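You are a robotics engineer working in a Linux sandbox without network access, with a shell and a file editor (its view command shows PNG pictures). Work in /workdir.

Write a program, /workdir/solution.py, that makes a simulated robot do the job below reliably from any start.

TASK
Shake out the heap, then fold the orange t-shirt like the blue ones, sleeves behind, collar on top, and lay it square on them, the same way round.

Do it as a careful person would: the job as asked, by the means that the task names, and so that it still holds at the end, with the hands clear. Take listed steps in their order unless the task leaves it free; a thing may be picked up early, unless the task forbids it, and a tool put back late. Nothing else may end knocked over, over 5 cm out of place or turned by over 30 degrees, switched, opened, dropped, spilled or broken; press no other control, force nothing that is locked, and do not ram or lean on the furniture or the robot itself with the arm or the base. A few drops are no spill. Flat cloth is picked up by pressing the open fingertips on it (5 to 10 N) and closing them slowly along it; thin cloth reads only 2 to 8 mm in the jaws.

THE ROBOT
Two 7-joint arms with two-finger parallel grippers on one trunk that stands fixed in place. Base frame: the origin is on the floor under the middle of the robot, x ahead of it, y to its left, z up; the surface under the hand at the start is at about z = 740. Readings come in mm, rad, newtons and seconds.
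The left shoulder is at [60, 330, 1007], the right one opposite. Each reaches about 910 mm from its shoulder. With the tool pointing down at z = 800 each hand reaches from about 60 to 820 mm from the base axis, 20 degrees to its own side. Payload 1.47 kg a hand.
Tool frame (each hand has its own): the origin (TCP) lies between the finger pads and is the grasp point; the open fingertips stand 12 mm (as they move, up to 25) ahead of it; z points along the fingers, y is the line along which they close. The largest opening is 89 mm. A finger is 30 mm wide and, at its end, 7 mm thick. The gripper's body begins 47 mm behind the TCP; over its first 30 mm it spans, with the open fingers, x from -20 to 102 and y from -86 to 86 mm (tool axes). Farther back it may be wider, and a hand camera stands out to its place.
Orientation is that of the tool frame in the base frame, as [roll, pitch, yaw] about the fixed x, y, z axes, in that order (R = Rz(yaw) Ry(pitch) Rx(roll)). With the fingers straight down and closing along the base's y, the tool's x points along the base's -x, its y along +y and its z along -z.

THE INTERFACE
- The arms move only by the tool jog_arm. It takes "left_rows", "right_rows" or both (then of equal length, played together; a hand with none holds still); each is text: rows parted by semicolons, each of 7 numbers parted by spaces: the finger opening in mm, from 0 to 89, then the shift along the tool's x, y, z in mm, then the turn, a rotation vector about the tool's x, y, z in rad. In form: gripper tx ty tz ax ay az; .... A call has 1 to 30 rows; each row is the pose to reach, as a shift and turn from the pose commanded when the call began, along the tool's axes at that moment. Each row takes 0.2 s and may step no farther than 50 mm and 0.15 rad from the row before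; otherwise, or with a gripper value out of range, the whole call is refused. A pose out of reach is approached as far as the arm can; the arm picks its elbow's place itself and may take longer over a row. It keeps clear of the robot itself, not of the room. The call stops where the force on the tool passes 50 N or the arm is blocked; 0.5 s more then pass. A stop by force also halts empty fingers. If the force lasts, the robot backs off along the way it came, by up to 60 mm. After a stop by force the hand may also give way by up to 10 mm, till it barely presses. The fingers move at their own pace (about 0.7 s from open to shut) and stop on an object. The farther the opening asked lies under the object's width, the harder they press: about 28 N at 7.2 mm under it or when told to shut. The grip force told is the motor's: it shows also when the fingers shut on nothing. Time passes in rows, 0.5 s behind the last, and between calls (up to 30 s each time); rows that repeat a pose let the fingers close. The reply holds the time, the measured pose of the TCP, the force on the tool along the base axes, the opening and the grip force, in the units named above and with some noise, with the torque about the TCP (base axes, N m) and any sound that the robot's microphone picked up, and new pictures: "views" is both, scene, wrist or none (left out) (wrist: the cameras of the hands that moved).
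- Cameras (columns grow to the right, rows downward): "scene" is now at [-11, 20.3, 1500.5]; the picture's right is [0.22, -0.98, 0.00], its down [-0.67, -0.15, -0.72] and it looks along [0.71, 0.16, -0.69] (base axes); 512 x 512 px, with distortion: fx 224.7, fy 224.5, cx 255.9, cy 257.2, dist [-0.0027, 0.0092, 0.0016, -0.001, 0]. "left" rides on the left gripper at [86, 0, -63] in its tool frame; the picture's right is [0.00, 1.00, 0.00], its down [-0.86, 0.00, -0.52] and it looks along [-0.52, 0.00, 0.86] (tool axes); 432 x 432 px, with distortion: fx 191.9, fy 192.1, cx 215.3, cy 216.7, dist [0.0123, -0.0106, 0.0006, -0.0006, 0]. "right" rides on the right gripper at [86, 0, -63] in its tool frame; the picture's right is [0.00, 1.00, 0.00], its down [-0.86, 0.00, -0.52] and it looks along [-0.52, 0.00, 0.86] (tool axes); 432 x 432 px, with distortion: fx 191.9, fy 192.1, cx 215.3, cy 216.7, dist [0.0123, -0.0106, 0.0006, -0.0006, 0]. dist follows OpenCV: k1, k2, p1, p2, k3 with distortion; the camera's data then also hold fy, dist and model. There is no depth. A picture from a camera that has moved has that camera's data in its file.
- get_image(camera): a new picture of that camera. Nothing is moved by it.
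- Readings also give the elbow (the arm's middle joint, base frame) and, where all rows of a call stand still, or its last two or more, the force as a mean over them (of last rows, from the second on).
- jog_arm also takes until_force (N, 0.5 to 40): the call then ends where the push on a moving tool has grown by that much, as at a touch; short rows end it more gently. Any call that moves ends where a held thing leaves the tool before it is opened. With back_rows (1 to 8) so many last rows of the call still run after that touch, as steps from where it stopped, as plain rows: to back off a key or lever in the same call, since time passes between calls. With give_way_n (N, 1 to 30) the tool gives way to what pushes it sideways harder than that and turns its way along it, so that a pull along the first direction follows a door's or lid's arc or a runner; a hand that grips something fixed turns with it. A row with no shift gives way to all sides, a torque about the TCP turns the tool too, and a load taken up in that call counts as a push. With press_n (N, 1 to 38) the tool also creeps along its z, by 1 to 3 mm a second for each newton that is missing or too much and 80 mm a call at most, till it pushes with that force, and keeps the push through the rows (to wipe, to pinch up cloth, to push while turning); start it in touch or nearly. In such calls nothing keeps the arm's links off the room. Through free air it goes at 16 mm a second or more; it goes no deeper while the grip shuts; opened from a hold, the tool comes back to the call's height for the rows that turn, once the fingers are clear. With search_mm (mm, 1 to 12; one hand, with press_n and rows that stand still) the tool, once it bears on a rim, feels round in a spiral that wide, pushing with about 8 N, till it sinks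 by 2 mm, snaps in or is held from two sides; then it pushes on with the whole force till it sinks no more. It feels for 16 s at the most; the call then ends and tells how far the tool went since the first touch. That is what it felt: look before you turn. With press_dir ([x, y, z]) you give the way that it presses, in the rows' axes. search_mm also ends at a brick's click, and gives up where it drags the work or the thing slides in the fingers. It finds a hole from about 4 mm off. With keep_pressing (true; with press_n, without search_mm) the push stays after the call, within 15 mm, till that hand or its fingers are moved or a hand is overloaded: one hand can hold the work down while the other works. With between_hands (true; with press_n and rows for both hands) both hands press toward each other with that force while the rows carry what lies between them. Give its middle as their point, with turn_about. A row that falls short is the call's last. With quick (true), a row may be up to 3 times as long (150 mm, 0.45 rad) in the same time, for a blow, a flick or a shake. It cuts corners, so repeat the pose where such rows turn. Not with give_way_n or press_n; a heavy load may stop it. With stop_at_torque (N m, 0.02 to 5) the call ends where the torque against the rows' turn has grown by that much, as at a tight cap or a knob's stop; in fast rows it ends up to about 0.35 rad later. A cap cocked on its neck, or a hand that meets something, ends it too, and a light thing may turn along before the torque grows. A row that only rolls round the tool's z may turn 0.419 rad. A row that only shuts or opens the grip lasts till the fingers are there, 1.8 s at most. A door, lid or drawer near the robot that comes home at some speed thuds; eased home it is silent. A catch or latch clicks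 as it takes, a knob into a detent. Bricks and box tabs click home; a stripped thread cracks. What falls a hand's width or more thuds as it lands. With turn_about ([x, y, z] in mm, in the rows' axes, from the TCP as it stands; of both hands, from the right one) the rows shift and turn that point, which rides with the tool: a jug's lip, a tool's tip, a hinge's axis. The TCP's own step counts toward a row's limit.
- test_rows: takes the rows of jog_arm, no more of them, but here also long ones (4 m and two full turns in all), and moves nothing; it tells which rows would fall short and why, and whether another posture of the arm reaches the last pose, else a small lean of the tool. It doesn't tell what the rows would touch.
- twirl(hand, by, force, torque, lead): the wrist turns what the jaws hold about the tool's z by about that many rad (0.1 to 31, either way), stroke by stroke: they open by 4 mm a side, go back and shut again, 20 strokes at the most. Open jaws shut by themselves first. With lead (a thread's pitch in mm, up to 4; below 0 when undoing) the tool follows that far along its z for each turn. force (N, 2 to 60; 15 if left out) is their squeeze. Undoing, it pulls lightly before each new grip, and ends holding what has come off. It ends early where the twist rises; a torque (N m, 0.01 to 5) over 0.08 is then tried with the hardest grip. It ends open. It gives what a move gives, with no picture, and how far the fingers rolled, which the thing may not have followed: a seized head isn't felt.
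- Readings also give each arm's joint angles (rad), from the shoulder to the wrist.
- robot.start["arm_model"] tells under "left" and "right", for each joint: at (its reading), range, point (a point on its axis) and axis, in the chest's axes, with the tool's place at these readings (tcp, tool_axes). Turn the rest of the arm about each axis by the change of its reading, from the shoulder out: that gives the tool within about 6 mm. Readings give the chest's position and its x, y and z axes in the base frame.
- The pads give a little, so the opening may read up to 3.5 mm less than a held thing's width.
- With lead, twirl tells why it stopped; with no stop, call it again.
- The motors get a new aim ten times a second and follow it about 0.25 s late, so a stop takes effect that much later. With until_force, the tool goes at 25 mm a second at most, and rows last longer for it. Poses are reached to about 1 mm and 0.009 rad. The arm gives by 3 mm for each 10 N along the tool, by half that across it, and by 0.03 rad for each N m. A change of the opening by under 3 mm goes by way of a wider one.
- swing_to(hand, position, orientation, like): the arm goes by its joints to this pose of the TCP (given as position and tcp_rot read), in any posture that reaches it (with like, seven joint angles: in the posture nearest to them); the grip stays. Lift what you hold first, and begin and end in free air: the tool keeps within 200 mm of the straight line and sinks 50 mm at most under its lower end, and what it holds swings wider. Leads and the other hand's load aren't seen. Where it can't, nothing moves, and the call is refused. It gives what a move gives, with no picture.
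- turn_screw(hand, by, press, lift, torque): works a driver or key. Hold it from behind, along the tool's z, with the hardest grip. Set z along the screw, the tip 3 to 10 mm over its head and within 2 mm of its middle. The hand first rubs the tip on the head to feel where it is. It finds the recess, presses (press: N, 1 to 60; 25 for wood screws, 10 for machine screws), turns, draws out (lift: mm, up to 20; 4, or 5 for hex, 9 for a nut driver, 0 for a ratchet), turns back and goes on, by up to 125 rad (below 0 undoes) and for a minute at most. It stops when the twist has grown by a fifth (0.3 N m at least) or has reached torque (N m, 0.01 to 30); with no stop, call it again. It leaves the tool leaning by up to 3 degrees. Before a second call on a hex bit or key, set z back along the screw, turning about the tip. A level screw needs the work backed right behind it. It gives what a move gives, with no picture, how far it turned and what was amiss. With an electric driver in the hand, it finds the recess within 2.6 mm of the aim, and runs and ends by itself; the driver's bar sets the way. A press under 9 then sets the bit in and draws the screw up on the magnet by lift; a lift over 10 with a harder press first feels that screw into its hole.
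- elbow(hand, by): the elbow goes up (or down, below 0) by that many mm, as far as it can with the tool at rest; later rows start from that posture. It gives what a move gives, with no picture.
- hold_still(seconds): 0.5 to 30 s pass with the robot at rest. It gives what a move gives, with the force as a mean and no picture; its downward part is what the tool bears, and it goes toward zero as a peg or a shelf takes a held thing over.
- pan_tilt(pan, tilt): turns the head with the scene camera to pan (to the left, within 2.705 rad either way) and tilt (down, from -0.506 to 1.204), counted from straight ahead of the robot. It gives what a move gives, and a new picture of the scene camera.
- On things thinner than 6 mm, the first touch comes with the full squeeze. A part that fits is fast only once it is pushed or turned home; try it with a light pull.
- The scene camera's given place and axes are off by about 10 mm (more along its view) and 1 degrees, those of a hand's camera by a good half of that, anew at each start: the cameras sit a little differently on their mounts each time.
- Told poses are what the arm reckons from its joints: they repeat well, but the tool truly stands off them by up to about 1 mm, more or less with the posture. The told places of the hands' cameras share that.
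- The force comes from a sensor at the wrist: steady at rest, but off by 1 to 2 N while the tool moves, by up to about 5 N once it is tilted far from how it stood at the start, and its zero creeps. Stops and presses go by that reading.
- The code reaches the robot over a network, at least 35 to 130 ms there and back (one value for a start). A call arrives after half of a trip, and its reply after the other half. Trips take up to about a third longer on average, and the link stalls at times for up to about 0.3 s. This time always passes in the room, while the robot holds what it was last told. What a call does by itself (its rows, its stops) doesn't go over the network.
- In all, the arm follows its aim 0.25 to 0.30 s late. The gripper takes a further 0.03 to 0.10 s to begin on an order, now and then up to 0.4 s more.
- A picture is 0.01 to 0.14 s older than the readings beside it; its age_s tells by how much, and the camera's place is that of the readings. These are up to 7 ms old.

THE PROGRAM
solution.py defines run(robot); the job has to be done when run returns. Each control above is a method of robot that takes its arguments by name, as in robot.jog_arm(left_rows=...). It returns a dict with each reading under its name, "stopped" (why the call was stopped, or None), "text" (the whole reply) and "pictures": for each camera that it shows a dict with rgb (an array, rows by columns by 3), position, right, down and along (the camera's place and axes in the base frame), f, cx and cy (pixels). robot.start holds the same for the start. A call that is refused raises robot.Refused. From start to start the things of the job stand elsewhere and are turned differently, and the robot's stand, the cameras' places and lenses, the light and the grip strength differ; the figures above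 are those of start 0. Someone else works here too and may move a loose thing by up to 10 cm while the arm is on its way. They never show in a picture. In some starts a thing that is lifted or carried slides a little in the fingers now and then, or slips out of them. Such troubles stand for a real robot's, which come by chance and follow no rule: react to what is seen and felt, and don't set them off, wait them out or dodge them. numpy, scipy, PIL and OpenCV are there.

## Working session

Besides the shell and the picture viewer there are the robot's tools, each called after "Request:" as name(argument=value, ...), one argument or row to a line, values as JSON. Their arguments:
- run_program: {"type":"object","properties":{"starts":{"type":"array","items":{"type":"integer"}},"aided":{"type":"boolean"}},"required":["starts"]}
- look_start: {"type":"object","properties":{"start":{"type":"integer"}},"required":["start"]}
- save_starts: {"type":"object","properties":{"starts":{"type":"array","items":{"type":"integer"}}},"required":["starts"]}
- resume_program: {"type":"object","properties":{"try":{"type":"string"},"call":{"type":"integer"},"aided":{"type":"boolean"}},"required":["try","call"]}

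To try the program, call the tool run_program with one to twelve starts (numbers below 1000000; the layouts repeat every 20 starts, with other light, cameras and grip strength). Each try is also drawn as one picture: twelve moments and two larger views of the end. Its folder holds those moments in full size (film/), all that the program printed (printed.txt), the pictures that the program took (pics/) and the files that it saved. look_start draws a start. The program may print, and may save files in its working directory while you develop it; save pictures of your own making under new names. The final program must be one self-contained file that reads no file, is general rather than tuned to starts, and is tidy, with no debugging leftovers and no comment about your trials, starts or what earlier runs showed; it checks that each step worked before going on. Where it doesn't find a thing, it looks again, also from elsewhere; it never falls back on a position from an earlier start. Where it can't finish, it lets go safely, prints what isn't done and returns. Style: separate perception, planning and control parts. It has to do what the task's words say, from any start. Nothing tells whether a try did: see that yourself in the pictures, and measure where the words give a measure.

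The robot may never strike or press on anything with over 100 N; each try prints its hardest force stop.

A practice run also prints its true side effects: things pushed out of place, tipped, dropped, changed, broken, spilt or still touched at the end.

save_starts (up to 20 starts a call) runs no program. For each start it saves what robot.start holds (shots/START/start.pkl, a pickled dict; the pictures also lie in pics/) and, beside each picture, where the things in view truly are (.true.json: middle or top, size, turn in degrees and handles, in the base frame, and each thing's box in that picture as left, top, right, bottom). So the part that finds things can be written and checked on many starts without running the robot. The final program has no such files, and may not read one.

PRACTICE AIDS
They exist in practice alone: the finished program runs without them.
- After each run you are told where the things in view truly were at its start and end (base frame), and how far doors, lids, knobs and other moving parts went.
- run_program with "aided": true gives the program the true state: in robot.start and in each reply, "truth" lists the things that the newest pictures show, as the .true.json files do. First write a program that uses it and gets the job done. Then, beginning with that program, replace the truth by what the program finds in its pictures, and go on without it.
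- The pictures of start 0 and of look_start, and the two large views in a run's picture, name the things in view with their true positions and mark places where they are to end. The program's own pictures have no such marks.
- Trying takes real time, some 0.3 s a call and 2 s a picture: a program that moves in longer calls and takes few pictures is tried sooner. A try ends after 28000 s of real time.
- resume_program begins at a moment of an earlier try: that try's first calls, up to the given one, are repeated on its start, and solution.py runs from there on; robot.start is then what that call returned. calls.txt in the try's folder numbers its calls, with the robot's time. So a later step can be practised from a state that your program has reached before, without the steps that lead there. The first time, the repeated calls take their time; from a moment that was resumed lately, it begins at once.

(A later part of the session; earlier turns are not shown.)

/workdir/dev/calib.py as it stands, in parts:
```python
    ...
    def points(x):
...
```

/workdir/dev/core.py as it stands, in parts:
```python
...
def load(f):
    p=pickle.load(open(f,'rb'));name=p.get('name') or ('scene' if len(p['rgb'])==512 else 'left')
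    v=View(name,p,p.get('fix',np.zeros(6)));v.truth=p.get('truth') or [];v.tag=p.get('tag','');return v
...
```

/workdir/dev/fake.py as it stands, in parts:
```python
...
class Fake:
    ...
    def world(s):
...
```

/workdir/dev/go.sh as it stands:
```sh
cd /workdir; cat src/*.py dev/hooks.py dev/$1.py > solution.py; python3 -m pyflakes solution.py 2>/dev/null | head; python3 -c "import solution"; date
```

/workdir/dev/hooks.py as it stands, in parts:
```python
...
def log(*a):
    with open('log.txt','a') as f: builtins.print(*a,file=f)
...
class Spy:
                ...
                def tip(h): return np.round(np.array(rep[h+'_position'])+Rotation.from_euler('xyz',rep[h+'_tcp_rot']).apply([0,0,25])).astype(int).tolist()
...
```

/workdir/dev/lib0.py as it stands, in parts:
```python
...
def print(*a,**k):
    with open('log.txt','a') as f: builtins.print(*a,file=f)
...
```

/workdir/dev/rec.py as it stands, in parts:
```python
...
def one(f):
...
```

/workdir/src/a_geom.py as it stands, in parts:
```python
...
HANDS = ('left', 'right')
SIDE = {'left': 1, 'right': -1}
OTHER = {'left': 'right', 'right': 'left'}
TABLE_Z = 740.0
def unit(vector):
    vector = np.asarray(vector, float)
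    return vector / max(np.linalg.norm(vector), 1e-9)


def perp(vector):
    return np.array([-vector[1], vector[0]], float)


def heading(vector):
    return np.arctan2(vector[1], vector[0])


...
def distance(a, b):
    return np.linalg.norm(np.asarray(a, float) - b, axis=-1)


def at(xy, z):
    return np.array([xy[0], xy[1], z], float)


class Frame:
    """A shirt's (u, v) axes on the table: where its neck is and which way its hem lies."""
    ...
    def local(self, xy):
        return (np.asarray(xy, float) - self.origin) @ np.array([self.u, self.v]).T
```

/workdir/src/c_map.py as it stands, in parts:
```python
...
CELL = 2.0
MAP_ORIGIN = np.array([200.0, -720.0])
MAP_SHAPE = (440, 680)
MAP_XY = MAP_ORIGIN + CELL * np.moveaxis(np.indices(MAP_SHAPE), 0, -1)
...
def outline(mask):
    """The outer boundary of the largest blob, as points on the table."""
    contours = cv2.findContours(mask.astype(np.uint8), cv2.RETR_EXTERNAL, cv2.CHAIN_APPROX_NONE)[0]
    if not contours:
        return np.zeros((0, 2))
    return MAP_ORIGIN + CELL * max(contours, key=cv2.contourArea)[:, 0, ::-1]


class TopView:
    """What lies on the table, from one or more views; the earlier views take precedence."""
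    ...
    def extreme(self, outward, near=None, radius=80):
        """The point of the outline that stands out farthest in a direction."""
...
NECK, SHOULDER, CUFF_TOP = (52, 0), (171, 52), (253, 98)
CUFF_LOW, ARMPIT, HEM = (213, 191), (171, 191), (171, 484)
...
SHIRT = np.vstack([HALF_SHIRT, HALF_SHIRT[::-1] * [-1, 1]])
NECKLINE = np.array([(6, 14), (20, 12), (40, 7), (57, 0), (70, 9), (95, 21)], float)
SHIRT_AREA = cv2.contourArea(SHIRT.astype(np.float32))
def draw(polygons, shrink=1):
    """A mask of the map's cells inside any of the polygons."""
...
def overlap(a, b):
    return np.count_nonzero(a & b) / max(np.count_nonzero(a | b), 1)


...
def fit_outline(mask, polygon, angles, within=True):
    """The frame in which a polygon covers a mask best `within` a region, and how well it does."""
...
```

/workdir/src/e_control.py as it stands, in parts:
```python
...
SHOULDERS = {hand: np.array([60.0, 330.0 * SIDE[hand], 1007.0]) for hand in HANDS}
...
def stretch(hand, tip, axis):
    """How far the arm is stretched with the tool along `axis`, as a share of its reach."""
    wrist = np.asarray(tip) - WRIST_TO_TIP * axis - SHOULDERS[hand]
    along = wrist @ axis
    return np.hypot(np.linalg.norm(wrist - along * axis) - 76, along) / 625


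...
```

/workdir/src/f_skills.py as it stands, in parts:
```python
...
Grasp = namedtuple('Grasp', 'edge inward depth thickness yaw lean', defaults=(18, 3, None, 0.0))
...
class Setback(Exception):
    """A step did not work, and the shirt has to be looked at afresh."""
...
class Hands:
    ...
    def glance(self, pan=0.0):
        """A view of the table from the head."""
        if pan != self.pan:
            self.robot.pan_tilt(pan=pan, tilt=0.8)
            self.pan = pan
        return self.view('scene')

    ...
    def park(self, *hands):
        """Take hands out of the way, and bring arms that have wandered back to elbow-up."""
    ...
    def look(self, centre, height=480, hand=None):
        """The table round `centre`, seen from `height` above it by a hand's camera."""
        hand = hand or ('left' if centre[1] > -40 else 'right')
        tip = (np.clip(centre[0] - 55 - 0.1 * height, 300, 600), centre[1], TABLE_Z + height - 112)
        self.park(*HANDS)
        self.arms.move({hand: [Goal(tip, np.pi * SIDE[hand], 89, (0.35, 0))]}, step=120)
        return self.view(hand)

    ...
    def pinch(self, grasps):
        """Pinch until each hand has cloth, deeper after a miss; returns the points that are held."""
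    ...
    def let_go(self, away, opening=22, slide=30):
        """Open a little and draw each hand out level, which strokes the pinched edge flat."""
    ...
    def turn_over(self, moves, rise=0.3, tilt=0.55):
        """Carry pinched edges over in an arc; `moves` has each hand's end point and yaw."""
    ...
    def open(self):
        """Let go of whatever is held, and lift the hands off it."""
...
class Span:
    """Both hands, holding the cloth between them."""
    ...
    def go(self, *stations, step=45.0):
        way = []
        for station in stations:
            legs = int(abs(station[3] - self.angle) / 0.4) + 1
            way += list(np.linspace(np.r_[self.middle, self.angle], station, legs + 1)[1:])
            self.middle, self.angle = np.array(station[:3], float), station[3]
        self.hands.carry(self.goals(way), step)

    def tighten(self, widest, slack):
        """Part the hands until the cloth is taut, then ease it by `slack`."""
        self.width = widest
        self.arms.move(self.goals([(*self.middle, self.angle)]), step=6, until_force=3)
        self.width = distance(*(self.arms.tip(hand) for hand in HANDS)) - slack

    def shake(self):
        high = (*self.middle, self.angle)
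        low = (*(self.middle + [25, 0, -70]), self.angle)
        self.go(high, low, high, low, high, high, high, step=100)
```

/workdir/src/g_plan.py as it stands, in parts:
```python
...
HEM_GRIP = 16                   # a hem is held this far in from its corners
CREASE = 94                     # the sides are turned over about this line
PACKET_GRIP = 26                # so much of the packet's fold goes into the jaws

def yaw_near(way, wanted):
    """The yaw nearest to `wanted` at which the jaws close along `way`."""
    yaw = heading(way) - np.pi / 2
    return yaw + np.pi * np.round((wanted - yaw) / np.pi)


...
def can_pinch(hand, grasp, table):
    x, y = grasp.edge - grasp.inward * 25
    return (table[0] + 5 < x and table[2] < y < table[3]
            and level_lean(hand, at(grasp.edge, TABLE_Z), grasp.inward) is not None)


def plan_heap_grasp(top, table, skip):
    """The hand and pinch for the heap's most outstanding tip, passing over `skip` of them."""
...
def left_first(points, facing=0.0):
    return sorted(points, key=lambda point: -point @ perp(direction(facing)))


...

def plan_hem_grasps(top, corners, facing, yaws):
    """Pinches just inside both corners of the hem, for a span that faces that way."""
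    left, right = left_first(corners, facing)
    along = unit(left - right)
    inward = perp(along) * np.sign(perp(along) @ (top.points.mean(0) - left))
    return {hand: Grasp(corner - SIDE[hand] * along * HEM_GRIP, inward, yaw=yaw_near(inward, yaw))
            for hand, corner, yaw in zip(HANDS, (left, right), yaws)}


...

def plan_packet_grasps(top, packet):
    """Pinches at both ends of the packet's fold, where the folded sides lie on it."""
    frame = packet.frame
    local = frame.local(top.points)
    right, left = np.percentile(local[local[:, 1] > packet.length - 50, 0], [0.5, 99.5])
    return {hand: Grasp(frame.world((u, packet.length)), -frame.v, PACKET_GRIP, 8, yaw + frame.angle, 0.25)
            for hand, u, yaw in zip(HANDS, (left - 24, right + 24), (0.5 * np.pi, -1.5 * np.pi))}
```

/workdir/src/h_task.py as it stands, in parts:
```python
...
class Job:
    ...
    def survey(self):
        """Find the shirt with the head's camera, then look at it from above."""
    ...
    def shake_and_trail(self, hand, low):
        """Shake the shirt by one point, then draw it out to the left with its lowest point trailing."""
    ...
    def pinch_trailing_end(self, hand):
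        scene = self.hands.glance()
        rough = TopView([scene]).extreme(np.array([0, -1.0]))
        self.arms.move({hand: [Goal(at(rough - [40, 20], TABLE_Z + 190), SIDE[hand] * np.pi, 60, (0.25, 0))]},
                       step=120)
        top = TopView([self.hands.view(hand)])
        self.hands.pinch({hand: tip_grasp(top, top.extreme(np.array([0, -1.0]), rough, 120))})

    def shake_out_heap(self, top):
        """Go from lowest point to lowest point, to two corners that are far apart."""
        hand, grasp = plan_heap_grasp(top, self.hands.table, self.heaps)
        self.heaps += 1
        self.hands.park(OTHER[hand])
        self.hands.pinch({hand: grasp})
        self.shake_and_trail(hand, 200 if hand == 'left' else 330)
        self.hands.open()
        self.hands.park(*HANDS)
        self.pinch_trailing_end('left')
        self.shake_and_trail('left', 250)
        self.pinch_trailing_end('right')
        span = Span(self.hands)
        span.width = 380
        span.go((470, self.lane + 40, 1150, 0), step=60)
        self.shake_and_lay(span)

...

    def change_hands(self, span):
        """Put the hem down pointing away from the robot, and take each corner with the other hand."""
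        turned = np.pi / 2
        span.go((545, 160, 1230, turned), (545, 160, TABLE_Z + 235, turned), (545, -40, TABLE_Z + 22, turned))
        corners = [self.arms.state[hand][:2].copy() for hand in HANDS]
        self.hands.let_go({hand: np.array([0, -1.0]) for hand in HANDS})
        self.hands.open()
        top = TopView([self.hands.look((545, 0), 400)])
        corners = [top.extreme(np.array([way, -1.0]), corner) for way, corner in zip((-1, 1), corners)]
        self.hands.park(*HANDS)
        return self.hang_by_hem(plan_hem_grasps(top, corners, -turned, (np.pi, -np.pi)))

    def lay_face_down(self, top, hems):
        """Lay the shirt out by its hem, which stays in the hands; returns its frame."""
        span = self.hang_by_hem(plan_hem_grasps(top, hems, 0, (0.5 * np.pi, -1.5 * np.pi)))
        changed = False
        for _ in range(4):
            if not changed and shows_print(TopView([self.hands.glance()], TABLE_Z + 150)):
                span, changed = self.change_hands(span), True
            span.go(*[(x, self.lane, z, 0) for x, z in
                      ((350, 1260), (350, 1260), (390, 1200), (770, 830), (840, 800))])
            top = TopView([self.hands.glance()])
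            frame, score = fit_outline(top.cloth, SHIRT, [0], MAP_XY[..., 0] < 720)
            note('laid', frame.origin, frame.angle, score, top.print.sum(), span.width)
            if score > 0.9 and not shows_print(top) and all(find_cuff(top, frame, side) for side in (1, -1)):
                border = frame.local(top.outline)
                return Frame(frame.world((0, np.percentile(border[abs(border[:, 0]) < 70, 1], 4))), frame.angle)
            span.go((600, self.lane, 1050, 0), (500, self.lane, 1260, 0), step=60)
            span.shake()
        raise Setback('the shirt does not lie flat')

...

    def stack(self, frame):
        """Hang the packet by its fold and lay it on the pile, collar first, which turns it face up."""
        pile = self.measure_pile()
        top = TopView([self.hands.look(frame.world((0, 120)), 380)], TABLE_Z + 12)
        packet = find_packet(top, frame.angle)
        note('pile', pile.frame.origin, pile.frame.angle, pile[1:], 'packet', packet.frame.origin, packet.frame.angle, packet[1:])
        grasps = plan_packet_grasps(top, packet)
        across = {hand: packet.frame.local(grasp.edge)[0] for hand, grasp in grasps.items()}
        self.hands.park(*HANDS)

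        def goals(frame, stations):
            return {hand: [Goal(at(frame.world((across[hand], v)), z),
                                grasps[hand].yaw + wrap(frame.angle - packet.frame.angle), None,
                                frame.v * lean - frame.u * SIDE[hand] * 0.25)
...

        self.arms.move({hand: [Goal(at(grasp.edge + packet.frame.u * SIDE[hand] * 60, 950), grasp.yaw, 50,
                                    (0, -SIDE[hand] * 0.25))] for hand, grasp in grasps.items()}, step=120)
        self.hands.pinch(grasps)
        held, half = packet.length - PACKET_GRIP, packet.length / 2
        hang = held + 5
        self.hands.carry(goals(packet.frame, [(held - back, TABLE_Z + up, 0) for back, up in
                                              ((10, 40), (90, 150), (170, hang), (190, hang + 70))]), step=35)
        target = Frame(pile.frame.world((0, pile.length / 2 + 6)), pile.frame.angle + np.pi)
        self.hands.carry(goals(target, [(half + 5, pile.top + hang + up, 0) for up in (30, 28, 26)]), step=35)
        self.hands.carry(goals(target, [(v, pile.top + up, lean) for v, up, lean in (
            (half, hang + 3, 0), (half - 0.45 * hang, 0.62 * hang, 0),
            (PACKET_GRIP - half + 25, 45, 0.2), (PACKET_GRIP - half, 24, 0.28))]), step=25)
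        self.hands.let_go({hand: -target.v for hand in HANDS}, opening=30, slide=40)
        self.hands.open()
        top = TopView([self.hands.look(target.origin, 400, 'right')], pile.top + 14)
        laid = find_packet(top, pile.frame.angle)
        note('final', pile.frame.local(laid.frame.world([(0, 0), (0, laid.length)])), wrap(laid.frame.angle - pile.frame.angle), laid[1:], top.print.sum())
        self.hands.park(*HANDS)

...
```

```bash
cd /workdir && cat > src/d_lie.py <<'EOF'
Lie = namedtuple('Lie', 'kind corners')
Lie.__doc__ = "Two free corners of the shirt, of the kind 'hem' or 'cuffs'."


def fold_along(a, b, stays):
    """The shirt's outline when folded along a-b, with the side of the point `stays` left in place."""
    normal = unit(perp(b - a))
    normal *= np.sign((stays - a) @ normal)
    sheet = Frame((400, 0), 0)
    cells = sheet.local(MAP_XY[draw([sheet.world(SHIRT)])])
    cells -= 2 * np.minimum((cells - a) @ normal, 0)[:, None] * normal
    mask = np.zeros(MAP_SHAPE, bool)
    mask[tuple(np.round((sheet.world(cells) - MAP_ORIGIN) / CELL).astype(int).T)] = True
    border = sheet.local(outline(ndimage.binary_closing(mask, iterations=2)))
    return cv2.approxPolyDP(border.astype(np.float32), 3, True)[:, 0].astype(float)


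def patterns():
    """The outlines that the shirt takes when laid down from two of its corners."""
    flip = np.array([-1.0, 1.0])
    hem, cuffs = Lie('hem', np.array([HEM, HEM * flip])), Lie('cuffs', np.array([CUFF_TOP, CUFF_TOP * flip]))
    yield SHIRT, hem
    for held, other, stays, lie in (
            (CUFF_TOP, CUFF_TOP, HEM, hem), (CUFF_LOW, CUFF_LOW, HEM, hem),
            (CUFF_TOP, CUFF_LOW, HEM, hem), (CUFF_TOP, SHOULDER, HEM, hem),
            (HEM, NECK, HEM * flip, hem), (HEM, SHOULDER, HEM * flip, hem),
            (HEM, CUFF_TOP, CUFF_TOP, cuffs)):
        shape = fold_along(np.array(held, float), other * flip, stays)
        yield shape, lie
        if held != other:
            yield shape * flip, lie


def evenly(curve, step=4.0):
    """Points at even steps along a curve, as complex numbers."""
    length = np.r_[0, np.cumsum(distance(curve[1:], curve[:-1]))]
    return np.interp(np.linspace(0, length[-1], round(length[-1] / step) + 1), length, curve @ [1, 1j])


def ripples(curves):
    """How far the points of each curve lie to its side, with its overall bend played down."""
    chords = curves[:, -1:] - curves[:, :1]
    aside = np.imag((curves - curves[:, :1]) * np.conj(chords)) / np.maximum(abs(chords), 1)
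    bends = np.vander(np.linspace(-1, 1, curves.shape[1]), 4)
    return aside - 0.8 * aside @ (bends @ np.linalg.pinv(bends))


def find_cuffs(top):
    """The sleeves' tips, found along the outline from the notch of the neck; None without one."""
    border = ndimage.gaussian_filter1d(top.outline, 1.5, axis=0, mode='wrap')
    border = evenly(np.vstack([border, border[:1]]))[:-1]
    if np.imag(np.conj(border) * np.roll(border, -1)).sum() < 0:
        border = border[::-1]
    notch = evenly(np.vstack([NECKLINE[::-1] * [-1, 1], NECKLINE]))
    stretches = np.array([np.roll(border, len(notch) // 2 - i)[:len(notch)] for i in range(len(border))])
    misfit = np.std(ripples(stretches) - ripples(notch[None]), axis=1)
    if misfit.min() > 1.8:
        return None
    border = np.roll(border, -misfit.argmin())
    chords = np.roll(border, -12) - np.roll(border, 12)
    bulge = -np.imag((border - np.roll(border, 12)) * np.conj(chords)) / np.maximum(abs(chords), 1)
    tips = [border[steps[bulge[steps].argmax()]] for steps in (np.arange(45, 85), -np.arange(45, 85))]
    return [np.array([tip.real, tip.imag]) for tip in tips]


def recognise(top):
    """The corners to lift the shirt by, or None if it is a mere heap."""
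    if top.area < 0.45 * SHIRT_AREA:
        return None
    cuffs = find_cuffs(top)
    if cuffs:
        return Lie('cuffs', cuffs)
    fits = [(*fit_outline(top.cloth, shape, np.arange(0, 2 * np.pi, 0.25)), lie) for shape, lie in patterns()]
    frame, score, (kind, corners) = max(fits, key=lambda fit: fit[1])
    if score < 0.75:
        return None
    outward = {'hem': (1, 1), 'cuffs': (1, -0.3)}[kind]
    return Lie(kind, [top.extreme(frame.u * outward[0] * np.sign(corner[0]) + frame.v * outward[1],
                                  frame.world(corner)) for corner in corners])


def shows_print(top):
    return np.count_nonzero(top.print) * CELL ** 2 > 700


def find_neck(top, frame):
    """The point between both tips of the collar, which are sought near where `frame` has them."""
    return np.mean([top.extreme(0.1 * side * frame.u - frame.v, frame.world((side * NECK[0], 0)), 35)
                    for side in (1, -1)], 0)


def chest_fit(top, frame, length):
    """How well the cloth fills the middle of the shirt's outline, from its neck down to `length`."""
    band = draw([frame.world([(-130, -40), (130, -40), (130, length), (-130, length)])])
    return overlap(top.cloth & band, draw([frame.world(SHIRT)]) & band)


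def find_laid_out(top, hem):
    """The frame of the shirt that trails flat from the middle of its raised hem, or None."""
    frame, score = fit_outline(top.cloth, SHIRT, [0], MAP_XY[..., 0] < hem[0] - 120)
    neck = find_neck(top, frame)
    frame = Frame(neck, heading(hem - neck))
    note('laid', frame.origin, frame.angle, score, chest_fit(top, frame, 110), top.print.sum())
    return frame if score > 0.88 and chest_fit(top, frame, 110) > 0.92 else None


def find_half_folded(top, frame):
    """The frame of the shirt that is folded in half, square to its fold, and its length."""
    border = frame.local(top.outline)
    fold = border[(abs(border[:, 0]) < 130) & (border[:, 1] > 170)]
    if len(fold) < 50:
        return frame, 0
    frame = Frame(find_neck(top, frame), frame.angle - np.arctan(np.polyfit(*fold.T, 1)[0]))
    border = frame.local(top.outline)
    return frame, np.median(border[(abs(border[:, 0]) < 130) & (border[:, 1] > 170), 1])


Packet = namedtuple('Packet', 'frame width length fill')
Packet.__doc__ = 'A folded shirt: `frame` is at the middle of its collar edge, with v towards its fold.'


def find_packet(top, angle):
    """The tightest rectangle round the cloth whose v axis is near `angle`."""
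    def extent(turn):
        return np.percentile(Frame((0, 0), turn).local(top.points), [0.3, 99.7], axis=0)

    angle = min(angle + np.arange(-0.3, 0.3, 0.01), key=lambda turn: np.diff(extent(turn), axis=0).prod())
    low, high = extent(angle) + [[-CELL / 2], [CELL / 2]]
    frame = Frame(Frame((0, 0), angle).world(((low[0] + high[0]) / 2, low[1])), angle)
    return Packet(frame, *(high - low), top.area / np.prod(high - low))


EOF
cat > dev/lay.py <<'EOF'
from core import *
def note(*a): print(*[round(float(x),3) if isinstance(x,float) else x for x in a],end=' ')
import core;core.note=note
import re
for s in (115,118,120,122,126,117):
    for l in open(f'../runs/021_start{s}/log.txt'):
        if l.startswith('NOTE laid'):
            n=int(l.split()[2]);top=TopView([load(f'../runs/021_start{s}/{n:03d}_scene.pkl')])
            print(s,n,end=' ');print(find_laid_out(top,np.array([840,100.])) is not None)
for f in glob.glob('../runs/0[12]*/*_[lr]*.pkl'):
    v=load(f)
    if 'fold_in_half' in v.tag:
        top=TopView([v]);fr,L=find_half_folded(top,Frame((390,100),0));print(f,fr.origin,fr.angle,L,chest_fit(top,fr,110))
EOF
cd dev; python3 lay.py; python3 rec.py '02*' 2>&1 | tail -1 | cut -c1-200
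```

```text
115 69 laid [391.3  73.5] 0.059 0.908 0.94 0 True
115 72 laid [387.5  74. ] 0.057 0.918 0.948 0 True
115 76 laid [398.2  87. ] 0.029 0.925 0.942 0 True
115 79 laid [384.5  78.5] 0.047 0.921 0.947 0 True
115 82 laid [423.6  83. ] 0.041 0.923 0.945 0 True
118 83 laid [377.6  94.5] 0.012 0.915 0.934 0 True
118 86 laid [374.5  91.5] 0.018 0.913 0.946 0 True
118 90 laid [390.7  83.5] 0.037 0.916 0.937 0 True
118 93 laid [381.3  87.6] 0.027 0.924 0.903 0 False
118 96 laid [408.3  95.5] 0.01 0.919 0.939 0 True
120 84 laid [416.3  87. ] 0.031 0.803 0.879 0 False
120 87 laid [387.2  82.5] 0.039 0.842 0.904 0 False
120 90 laid [382.8  83. ] 0.037 0.842 0.898 0 False
120 94 laid [392.2  84. ] 0.036 0.931 0.948 0 True
120 97 laid [379.3  85.5] 0.031 0.933 0.959 0 True
122 84 laid [388.3  67.5] 0.072 0.911 0.962 0 True
122 87 laid [383.3  69.5] 0.067 0.905 0.961 0 True
122 91 laid [390.6  69. ] 0.069 0.948 0.958 0 True
122 94 laid [381.3  69.5] 0.066 0.936 0.953 0 True
122 97 laid [418.  87.] 0.031 0.929 0.954 0 True
126 83 laid [383.5  79. ] 0.046 0.935 0.966 0 True
126 86 laid [376.7  84. ] 0.035 0.911 0.968 0 True
126 90 laid [397.4  85. ] 0.034 0.924 0.954 0 True
126 93 laid [378.4  85.5] 0.031 0.932 0.943 0 True
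126 96 laid [411.4  93. ] 0.016 0.927 0.942 0 True
117 85 laid [428.3  68.1] 0.077 0.824 0.647 0 False
117 88 laid [431.1  55.3] 0.109 0.827 0.663 0 False
117 92 laid [439.6  58.6] 0.103 0.83 0.67 0 False
117 95 laid [423.4  58.1] 0.1 0.82 0.66 0 False
117 98 laid [466.9  55.8] 0.118 0.831 0.668 0 False
../runs/020_start101/104_left.pkl [377.4 106.5] 0.02725733525874906 252.66213344012687 0.8763440860215054
AttributeError: 'Lie' object has no attribute 'hems'
```

```bash
cd /workdir && python3 - <<'EOF'
s=open('src/d_lie.py').read()
a=s.index('def chest_fit');b=s.index('def find_half_folded')
s=s[:a]+'''def shoulder_drop(top, frame):
    """How far below the neck the cloth begins on the lower of the two shoulders."""
    u, v = frame.local(top.points).T
    return max(v[abs(u - shoulder) < 5].min(initial=1000) for shoulder in (-115, 115))


def find_laid_out(top, hem):
    """The frame of the shirt that trails flat from the middle of its raised hem, or None."""
    if top.area < 0.5 * SHIRT_AREA:
        return None
    frame, score = fit_outline(top.cloth, SHIRT, [0], MAP_XY[..., 0] < hem[0] - 120)
    neck = find_neck(top, frame)
    frame = Frame(neck, heading(hem - neck))
    note('laid', frame.origin, frame.angle, score, shoulder_drop(top, frame), top.print.sum())
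    return frame if score > 0.88 and shoulder_drop(top, frame) < 50 else None


'''+s[b:]
open('src/d_lie.py','w').write(s)
EOF
cd dev; sed -i 's/chest_fit(top,fr,110)/shoulder_drop(top,fr)/' lay.py; python3 lay.py | awk '{printf "%s %s %s %s | ", $1,$2,$(NF-2),$NF}'
```

```text
115 69 33.275 True | 115 72 32.895 True | 115 76 29.078 True | 115 79 28.754 True | 115 82 32.936 True | 118 83 21.727 True | 118 86 25.478 True | 118 90 23.22 True | 118 93 15.724 True | 118 96 22.804 True | 120 84 73.165 False | 120 87 65.122 False | 120 90 67.388 False | 120 94 37.73 True | 120 97 30.201 True | 122 84 31.916 True | 122 87 32.117 True | 122 91 29.077 True | 122 94 26.102 True | 122 97 29.405 True | 126 83 29.656 True | 126 86 29.108 True | 126 90 28.317 True | 126 93 25.077 True | 126 96 26.413 True | 117 85 59.147 False | 117 88 56.832 False | 117 92 57.231 False | 117 95 57.851 False | 117 98 58.12 False | ../runs/020_start101/104_left.pkl [377.4 0.02725733525874906 5.671171721197908 | 
```

```bash
cd /workdir && python3 - <<'EOF'
s=open('src/g_plan.py').read()
a=s.index('def plan_hem_grasps');b=s.index('def plan_packet_grasps')
s=s[:a]+'''def plan_hem_grasps(top, corners, facing=0.0, yaws=(0.5 * np.pi, -1.2 * np.pi)):
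    """Pinches just inside both corners of the hem, for a span that faces that way."""
    left, right = left_first(corners, facing)
    along = unit(left - right)
    inward = perp(along) * np.sign(perp(along) @ (top.points.mean(0) - left))
    return {hand: Grasp(corner - SIDE[hand] * along * HEM_GRIP, inward, yaw=yaw_near(inward, yaw))
            for hand, corner, yaw in zip(HANDS, (left, right), yaws)}


def plan_side_grasp(top, frame, side):
    """The pinch on a sleeve that takes the whole side of the half-folded shirt with it."""
    edge = top.edge(frame.world((side * 200, 120)), side * frame.u, span=90)
    if edge is None:
        raise Setback('a side of the shirt is not where it should be')
    return Grasp(edge, -side * frame.u, 22, 4)


'''+s[b:]+'''def plan_shortfall(target, across, z):
    """How far short of the `target` frame's origin the hands have to stay, for their reach."""
    for short in range(0, 200, 4):
        if all(distance(at(target.world((across[hand], -short)), z), SHOULDERS[hand]) < REACH for hand in HANDS):
            break
    return short


'''
s=s.replace("PACKET_GRIP = 26 ","REACH = 910                     # from a shoulder to the fingertips\nPACKET_GRIP = 26 ")
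open('src/g_plan.py','w').write(s)

s=open('src/h_task.py').read()
a=s.index('    def shake_out_heap');b=s.index('    def change_hands')
s=s[:a]+'''    def hang_heap(self, top):
        """Go from lowest point to lowest point, to two corners that are far apart."""
        hand, grasp = plan_heap_grasp(top, self.hands.table, self.heaps)
        self.heaps += 1
        self.hands.pinch({hand: grasp})
        self.shake_and_trail(hand, 200 if hand == 'left' else 330)
        self.hands.open()
        self.hands.park(*HANDS)
        self.pinch_trailing_end('left')
        self.shake_and_trail('left', 250)
        self.pinch_trailing_end('right')
        span = Span(self.hands)
        span.width = 380
        span.go((470, self.lane + 40, 1150, 0), step=60)
        return span

    def hang_by_cuffs(self, grasps):
        self.hands.pinch(grasps)
        span = Span(self.hands)
        span.width = min(span.width - 30, 410)
        span.go((*span.middle[:2], TABLE_Z + 120, span.angle), (470, self.lane + 40, 1190, 0), step=60)
        return span

    def hang_by_hem(self, grasps):
        self.hands.pinch(grasps)
        span = Span(self.hands)
        span.width = min(span.width, 300) - 10
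        span.go((*span.middle[:2], TABLE_Z + 200, span.angle), (500, self.lane, 1260, 0), step=60)
        span.tighten(430, 45)
        note('hem', span.width + 45)
        return span

    def shake_and_lay(self, span):
        span.tighten(580, 15)
        span.shake()
        y, end = self.lane + 40, np.interp(span.width, [500, 550], [750, 700])
        span.go((295, y, 1160, 0), (295, y, 1160, 0), (end - 90, y, 795, 0), (end, y, 780, 0))
        self.hands.open()

'''+s[b:]
a=s.index('    def lay_face_down');b=s.index('    def stack')
s=s[:a]+'''    def lay_face_down(self, span):
        """Lay the shirt out by its hem, which stays in the hands; returns its frame."""
        hem, face_up, changed = np.array([840, self.lane]), False, False
        for _ in range(4):
            span.shake()
            if not changed and (face_up or shows_print(TopView([self.hands.glance()], TABLE_Z + 150))):
                span, changed = self.change_hands(span), True
                span.shake()
            span.go(*[(350, self.lane, 1260, 0)] * 2)
            span.go((390, self.lane, 1200, 0), (770, self.lane, 830, 0), (*hem, 800, 0), step=110)
            top = TopView([self.hands.glance()])
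            frame, face_up = find_laid_out(top, hem), shows_print(top)
            if frame is not None and not face_up:
                return frame
            span.go((600, self.lane, 1050, 0), (500, self.lane, 1260, 0), step=60)
        self.shake_and_lay(span)
        raise Setback('the shirt does not lie flat')

    def spread(self):
        """Lift and lay the shirt by ever better corners, until it can be laid out by its hem."""
        for _ in range(4):
            top = self.survey()
            lie = recognise(top)
            note('lie', lie, top.area)
            self.hands.park(*HANDS)
            grasps = lie and {'hem': plan_hem_grasps, 'cuffs': plan_cuff_grasps}[lie.kind](top, lie.corners)
            if not grasps or not all(can_pinch(*item, self.hands.table) for item in grasps.items()):
                span = self.hang_heap(top)
            elif lie.kind == 'cuffs':
                span = self.hang_by_cuffs(grasps)
            else:
                span = self.hang_by_hem(grasps)
                if 260 < span.width < 350:
                    return self.lay_face_down(span)
            self.shake_and_lay(span)
        raise Setback('the shirt does not shake out')

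    # -- folding ------------------------------------------------------------------------

    def fold_in_half(self, frame):
        half = Span(self.hands).width / 2
        self.hands.turn_over({hand: (at(frame.world((SIDE[hand] * half, 28)), TABLE_Z + 18),
                                     self.arms.state[hand][3] + frame.angle) for hand in HANDS}, tilt=0.24)
        self.hands.let_go({hand: -frame.v for hand in HANDS}, opening=18)
        self.hands.open()
        top = TopView([self.hands.look(frame.world((0, 120)), 380)])
        frame, length = find_half_folded(top, frame)
        note('half', frame.origin, frame.angle, length)
        if abs(length - HEM[1] / 2) > 22:
            raise Setback('the fold in half is askew')
        return frame, top

    def fold_side(self, hand, frame, top):
        side = SIDE[hand]
        grasp = plan_side_grasp(top, frame, side)
        self.hands.park(OTHER[hand])
        held = frame.local(self.hands.pinch({hand: grasp})[hand])
        note('side', held)
        end = at(frame.world((2 * side * CREASE - held[0], held[1])), TABLE_Z + 28)
        self.hands.turn_over({hand: (end, self.arms.state[hand][3])}, rise=0.35, tilt=0.5)
        self.hands.let_go({hand: grasp.inward}, opening=18)
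        self.hands.open()

    def fold(self, frame):
        frame, top = self.fold_in_half(frame)
        self.fold_side('left', frame, top)
        self.fold_side('right', frame, TopView([self.hands.look(frame.world((0, 120)), 380, 'right')]))
        return frame

    # -- stacking -----------------------------------------------------------------------

'''+s[b:]
s=s.replace('''        target = Frame(pile.frame.world((0, pile.length / 2 + 6)), pile.frame.angle + np.pi)
''','''        target = Frame(pile.frame.world((0, pile.length / 2 + 6)), pile.frame.angle + np.pi)
        short = plan_shortfall(Frame(target.world((0, half + 5)), target.angle), across, pile.top + hang)
        note('short', short, self.hands.robot.n)
        if short > 12: raise Setback('far')
''')
s=s.replace("note('pile', pile.frame.origin, pile.frame.angle, pile[1:], 'packet', packet.frame.origin, packet.frame.angle, packet[1:])","note('pile', pile.frame.origin, pile.frame.angle, np.array(pile[1:]), 'packet', frame.local(packet.frame.origin), packet.frame.angle - frame.angle, *packet[1:])")
s=s.replace("laid[1:], top.print.sum())","*laid[1:], top.print.sum())")
open('src/h_task.py','w').write(s)
s=open('src/e_control.py').read()
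s=s.replace("along) / 625","along) / 632")
open('src/e_control.py','w').write(s)
EOF
cat dev/fake.py | head -70; sh dev/go.sh full
```

```text
# dry run of solution.py: kinematic robot, scripted pictures
import pickle,sys,os,json,numpy as np,cv2
from scipy.spatial.transform import Rotation as Rot
sys.path.insert(0,'/workdir');sys.path.insert(0,'/workdir/dev')
import solution as S
IK=os.environ.get('IK')
if IK: import kin
class Fake:
    class Refused(Exception): pass
    def __init__(s,i=0):
        s.start=pickle.load(open(f'/workdir/shots/{i}/start.pkl','rb'));s.s=dict(s.start);s.n=0;s.prints=int(os.environ.get('PRINT',1));s.last=''
        t=json.load(open(f'/workdir/shots/{i}/pics/000_scene.true.json'))['things'];p=max([q for q in t if 'folded' in q['name']],key=lambda q:q['centre'][2])
        s.pile=S.Frame(p['centre'][:2],np.radians(p['yaw']+90));s.lane=max(100,s.pile.world([(107,122),(107,-122)])[:,1].max()+300)
    def rep(s): return dict(s.s,text='',stopped=None)
    def pan_tilt(s,**k): return s.rep()
    def hold_still(s,**k): return s.rep()
    def swing_to(s,hand,position,orientation,like):
        s.s[hand+'_position']=position;s.s[hand+'_tcp_rot']=orientation
        if IK:
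            R=Rot.from_euler('xyz',orientation);s.s[hand+'_joint angles']=list(kin.ik(hand,np.array(position)+R.apply([0,0,25]),R,like)[0])
        return s.rep()
    def world(s):
        f=sys._getframe();st=[]
        while f: st.append(f.f_code.co_name);f=f.f_back
        R=lambda a,b,c,d:np.array([(a,c),(b,c),(b,d),(a,d)],float);P=list(S.patterns());pr=None;L=s.lane
        if 'survey' in st and s.last!='survey': s.n+=1
        s.last='survey' if 'survey' in st else ''
        if 'change_hands' in st: poly=R(395,695,-60,200)
        elif 'stack' in st or 'place' in st: poly=R(410,655,L-106,L+106)
        elif 'fold' in st: poly=S.Frame((410,L),0).world(S.HALF_FOLDED)
        elif 'lay_face_down' in st and 'hang_by_hem' not in st:
            poly=S.Frame((410,L),0).world(S.SHIRT)
            if s.prints: s.prints-=1;pr=R(520,600,L-50,L+50)
        elif 'pinch_trailing_end' in st: poly=np.array([(500,80),(560,300),(440,300)],float)
        elif s.n<=1: poly=np.array([(420,20),(600,60),(560,190),(430,170)],float)
        elif s.n==2: poly=S.Frame((490,L+170),-0.85).world(P[-4][0])
        else: poly=S.Frame((850,L+40),np.pi).world(P[1][0])
        return poly,pr
    def get_image(s,camera):
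        p=dict(s.start['pictures'][camera])
        if camera!='scene':
            R=Rot.from_euler('xyz',s.s[camera+'_tcp_rot']);p.update(position=np.array(s.s[camera+'_position'])+R.apply([86,0,-63]),right=R.apply([0,1,0]),down=R.apply([-0.855,0,-0.518]),along=R.apply([-0.518,0,0.855]))
        v=S.View(camera,p);im=np.zeros_like(p['rgb']);im[:]=(60,110,80)
        def fill(P,z,c):
            P=np.vstack([np.linspace(a,b,20) for a,b in zip(P,np.roll(P,-1,0))]);cv2.fillPoly(im,[v.project(np.c_[P,np.full(len(P),z)]).round().astype(np.int32)],c)
        fill(s.pile.world([(-122,-107),(-122,107),(122,107),(122,-107)])[:, :],776,(50,80,160)) if 0 else None
        fill(s.pile.world([(-107,-118),(-107,118),(107,118),(107,-118)]),776,(50,80,160));fill(s.pile.world([(-52,-65),(-52,-10),(52,-10),(52,-65)]),780,(220,220,220))
        poly,pr=s.world();fill(poly,744,(200,110,50))
        if pr is not None: fill(pr,744,(220,220,220))
        p['rgb']=im
        return dict(s.rep(),pictures={camera:p})
    def jog_arm(s,**k):
        f=3 if k.get('quick') else 1;txt=''
        for h in('left','right'):
            if h+'_rows' not in k: continue
            rows=np.array([[float(v) for v in r.split()] for r in k[h+'_rows'].split(';')]);assert len(rows)<=30
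            pp=np.zeros(3);pr=Rot.identity();R0=Rot.from_euler('xyz',s.s[h+'_tcp_rot']);q=np.array(s.s[h+'_joint angles'])
            if 'until_force' in k: rows=rows[:max(1,len(rows)*2//5)]
            for r in rows:
                R=Rot.from_rotvec(r[4:]);assert np.linalg.norm(r[1:4]-pp)<=50*f,('step',r);assert (pr.inv()*R).magnitude()<=0.15*f,('turn',(pr.inv()*R).magnitude());assert 0<=r[0]<=89
                pp=r[1:4];pr=R
                if IK:
                    q,e=kin.ik(h,np.array(s.s[h+'_position'])+R0.apply(pp)+(R0*R).apply([0,0,25]),R0*R,q,12);lim=np.array(kin.M[h]['range'])
                    if e>0.01 or (q<lim[:,0]).any() or (q>lim[:,1]).any() or q[5]<0.1: txt=f'!!! {h} {q.round(2)} e{e:.3f}'
            s.s[h+'_joint angles']=list(q)
            s.s[h+'_position']=list(np.array(s.s[h+'_position'])+R0.apply(pp));s.s[h+'_tcp_rot']=list((R0*pr).as_euler('xyz'));s.s[h+'_width']=max(rows[-1,0],4)
        s.s['time_s']+=len(rows)*.2+.6
        return dict(s.rep(),text=txt,stopped='force' if 'until_force' in k else None)
if __name__=='__main__':
    os.system('rm -rf /tmp/f');os.makedirs('/tmp/f');os.chdir('/tmp/f')
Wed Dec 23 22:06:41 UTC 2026
```

```bash
cd /workdir && python3 - <<'EOF'
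s=open('src/h_task.py').read()
s=s.replace('''        for _ in range(4):
            span.shake()
            if not changed''','''        for _ in range(4):
            span.width = min(span.width, HEM_SPAN)
            span.shake()
            if not changed''')
s=s.replace('''                span, changed = self.change_hands(span), True
                span.shake()
''','''                span, face_up, changed = self.change_hands(span), False, True
                continue
''').replace('''        for _ in range(4):
            span.width = min''','''        for _ in range(5):
            span.width = min''')
open('src/h_task.py','w').write(s)
s=open('src/g_plan.py').read()
s=s.replace("CREASE = 94 ","HEM_SPAN = 315\nCREASE = 94 ")
open('src/g_plan.py','w').write(s)
s=open('src/d_lie.py').read()
s=s.replace('''def shows_print''','''def shows_print''')
open('src/d_lie.py','w').write(s)
s=open('dev/fake.py').read()
s=s.replace("poly=S.Frame((410,L),0).world(S.HALF_FOLDED)","poly=S.Frame((410,L),0).world(S.SHIRT.clip(-999,[999,242]))").replace("world(P[-4][0])","world(P[-2][0])").replace("rows[:max(1,len(rows)*2//5)]","rows[:max(1,len(rows)*3//5)]")
open('dev/fake.py','w').write(s)
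EOF
sh dev/go.sh full; IK=1 python3 dev/fake.py 5 | tail -3; grep 'NOTE\|!!!' /tmp/f/log.txt | cut -c1-200
```

```text
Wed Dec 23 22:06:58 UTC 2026
NOTE lie None 22884.0
NOTE lie Lie(kind='cuffs', corners=[array([744.5, 421.5]), array([366.5,  89.5])]) 118796.0
NOTE lie Lie(kind='hem', corners=[array([364.7,  24.7]), array([365.5, 366.5])]) 146344.0
NOTE hem 371.646
NOTE hem 362.497
NOTE laid [407.7 156.1] -0.0 0.982 30.355 0
NOTE half [410.5 157. ] 0.0 241.5
NOTE side [228. 120.]
NOTE side [-226.  120.]
NOTE pile [ 755.4 -235.6] -2.599 [215.7 237.6 781.1] packet [ 1.  -1.5] 0.0 210.0 244.0 0.995
NOTE short 0 129
NOTE final [[-331.7  -66.7]
```

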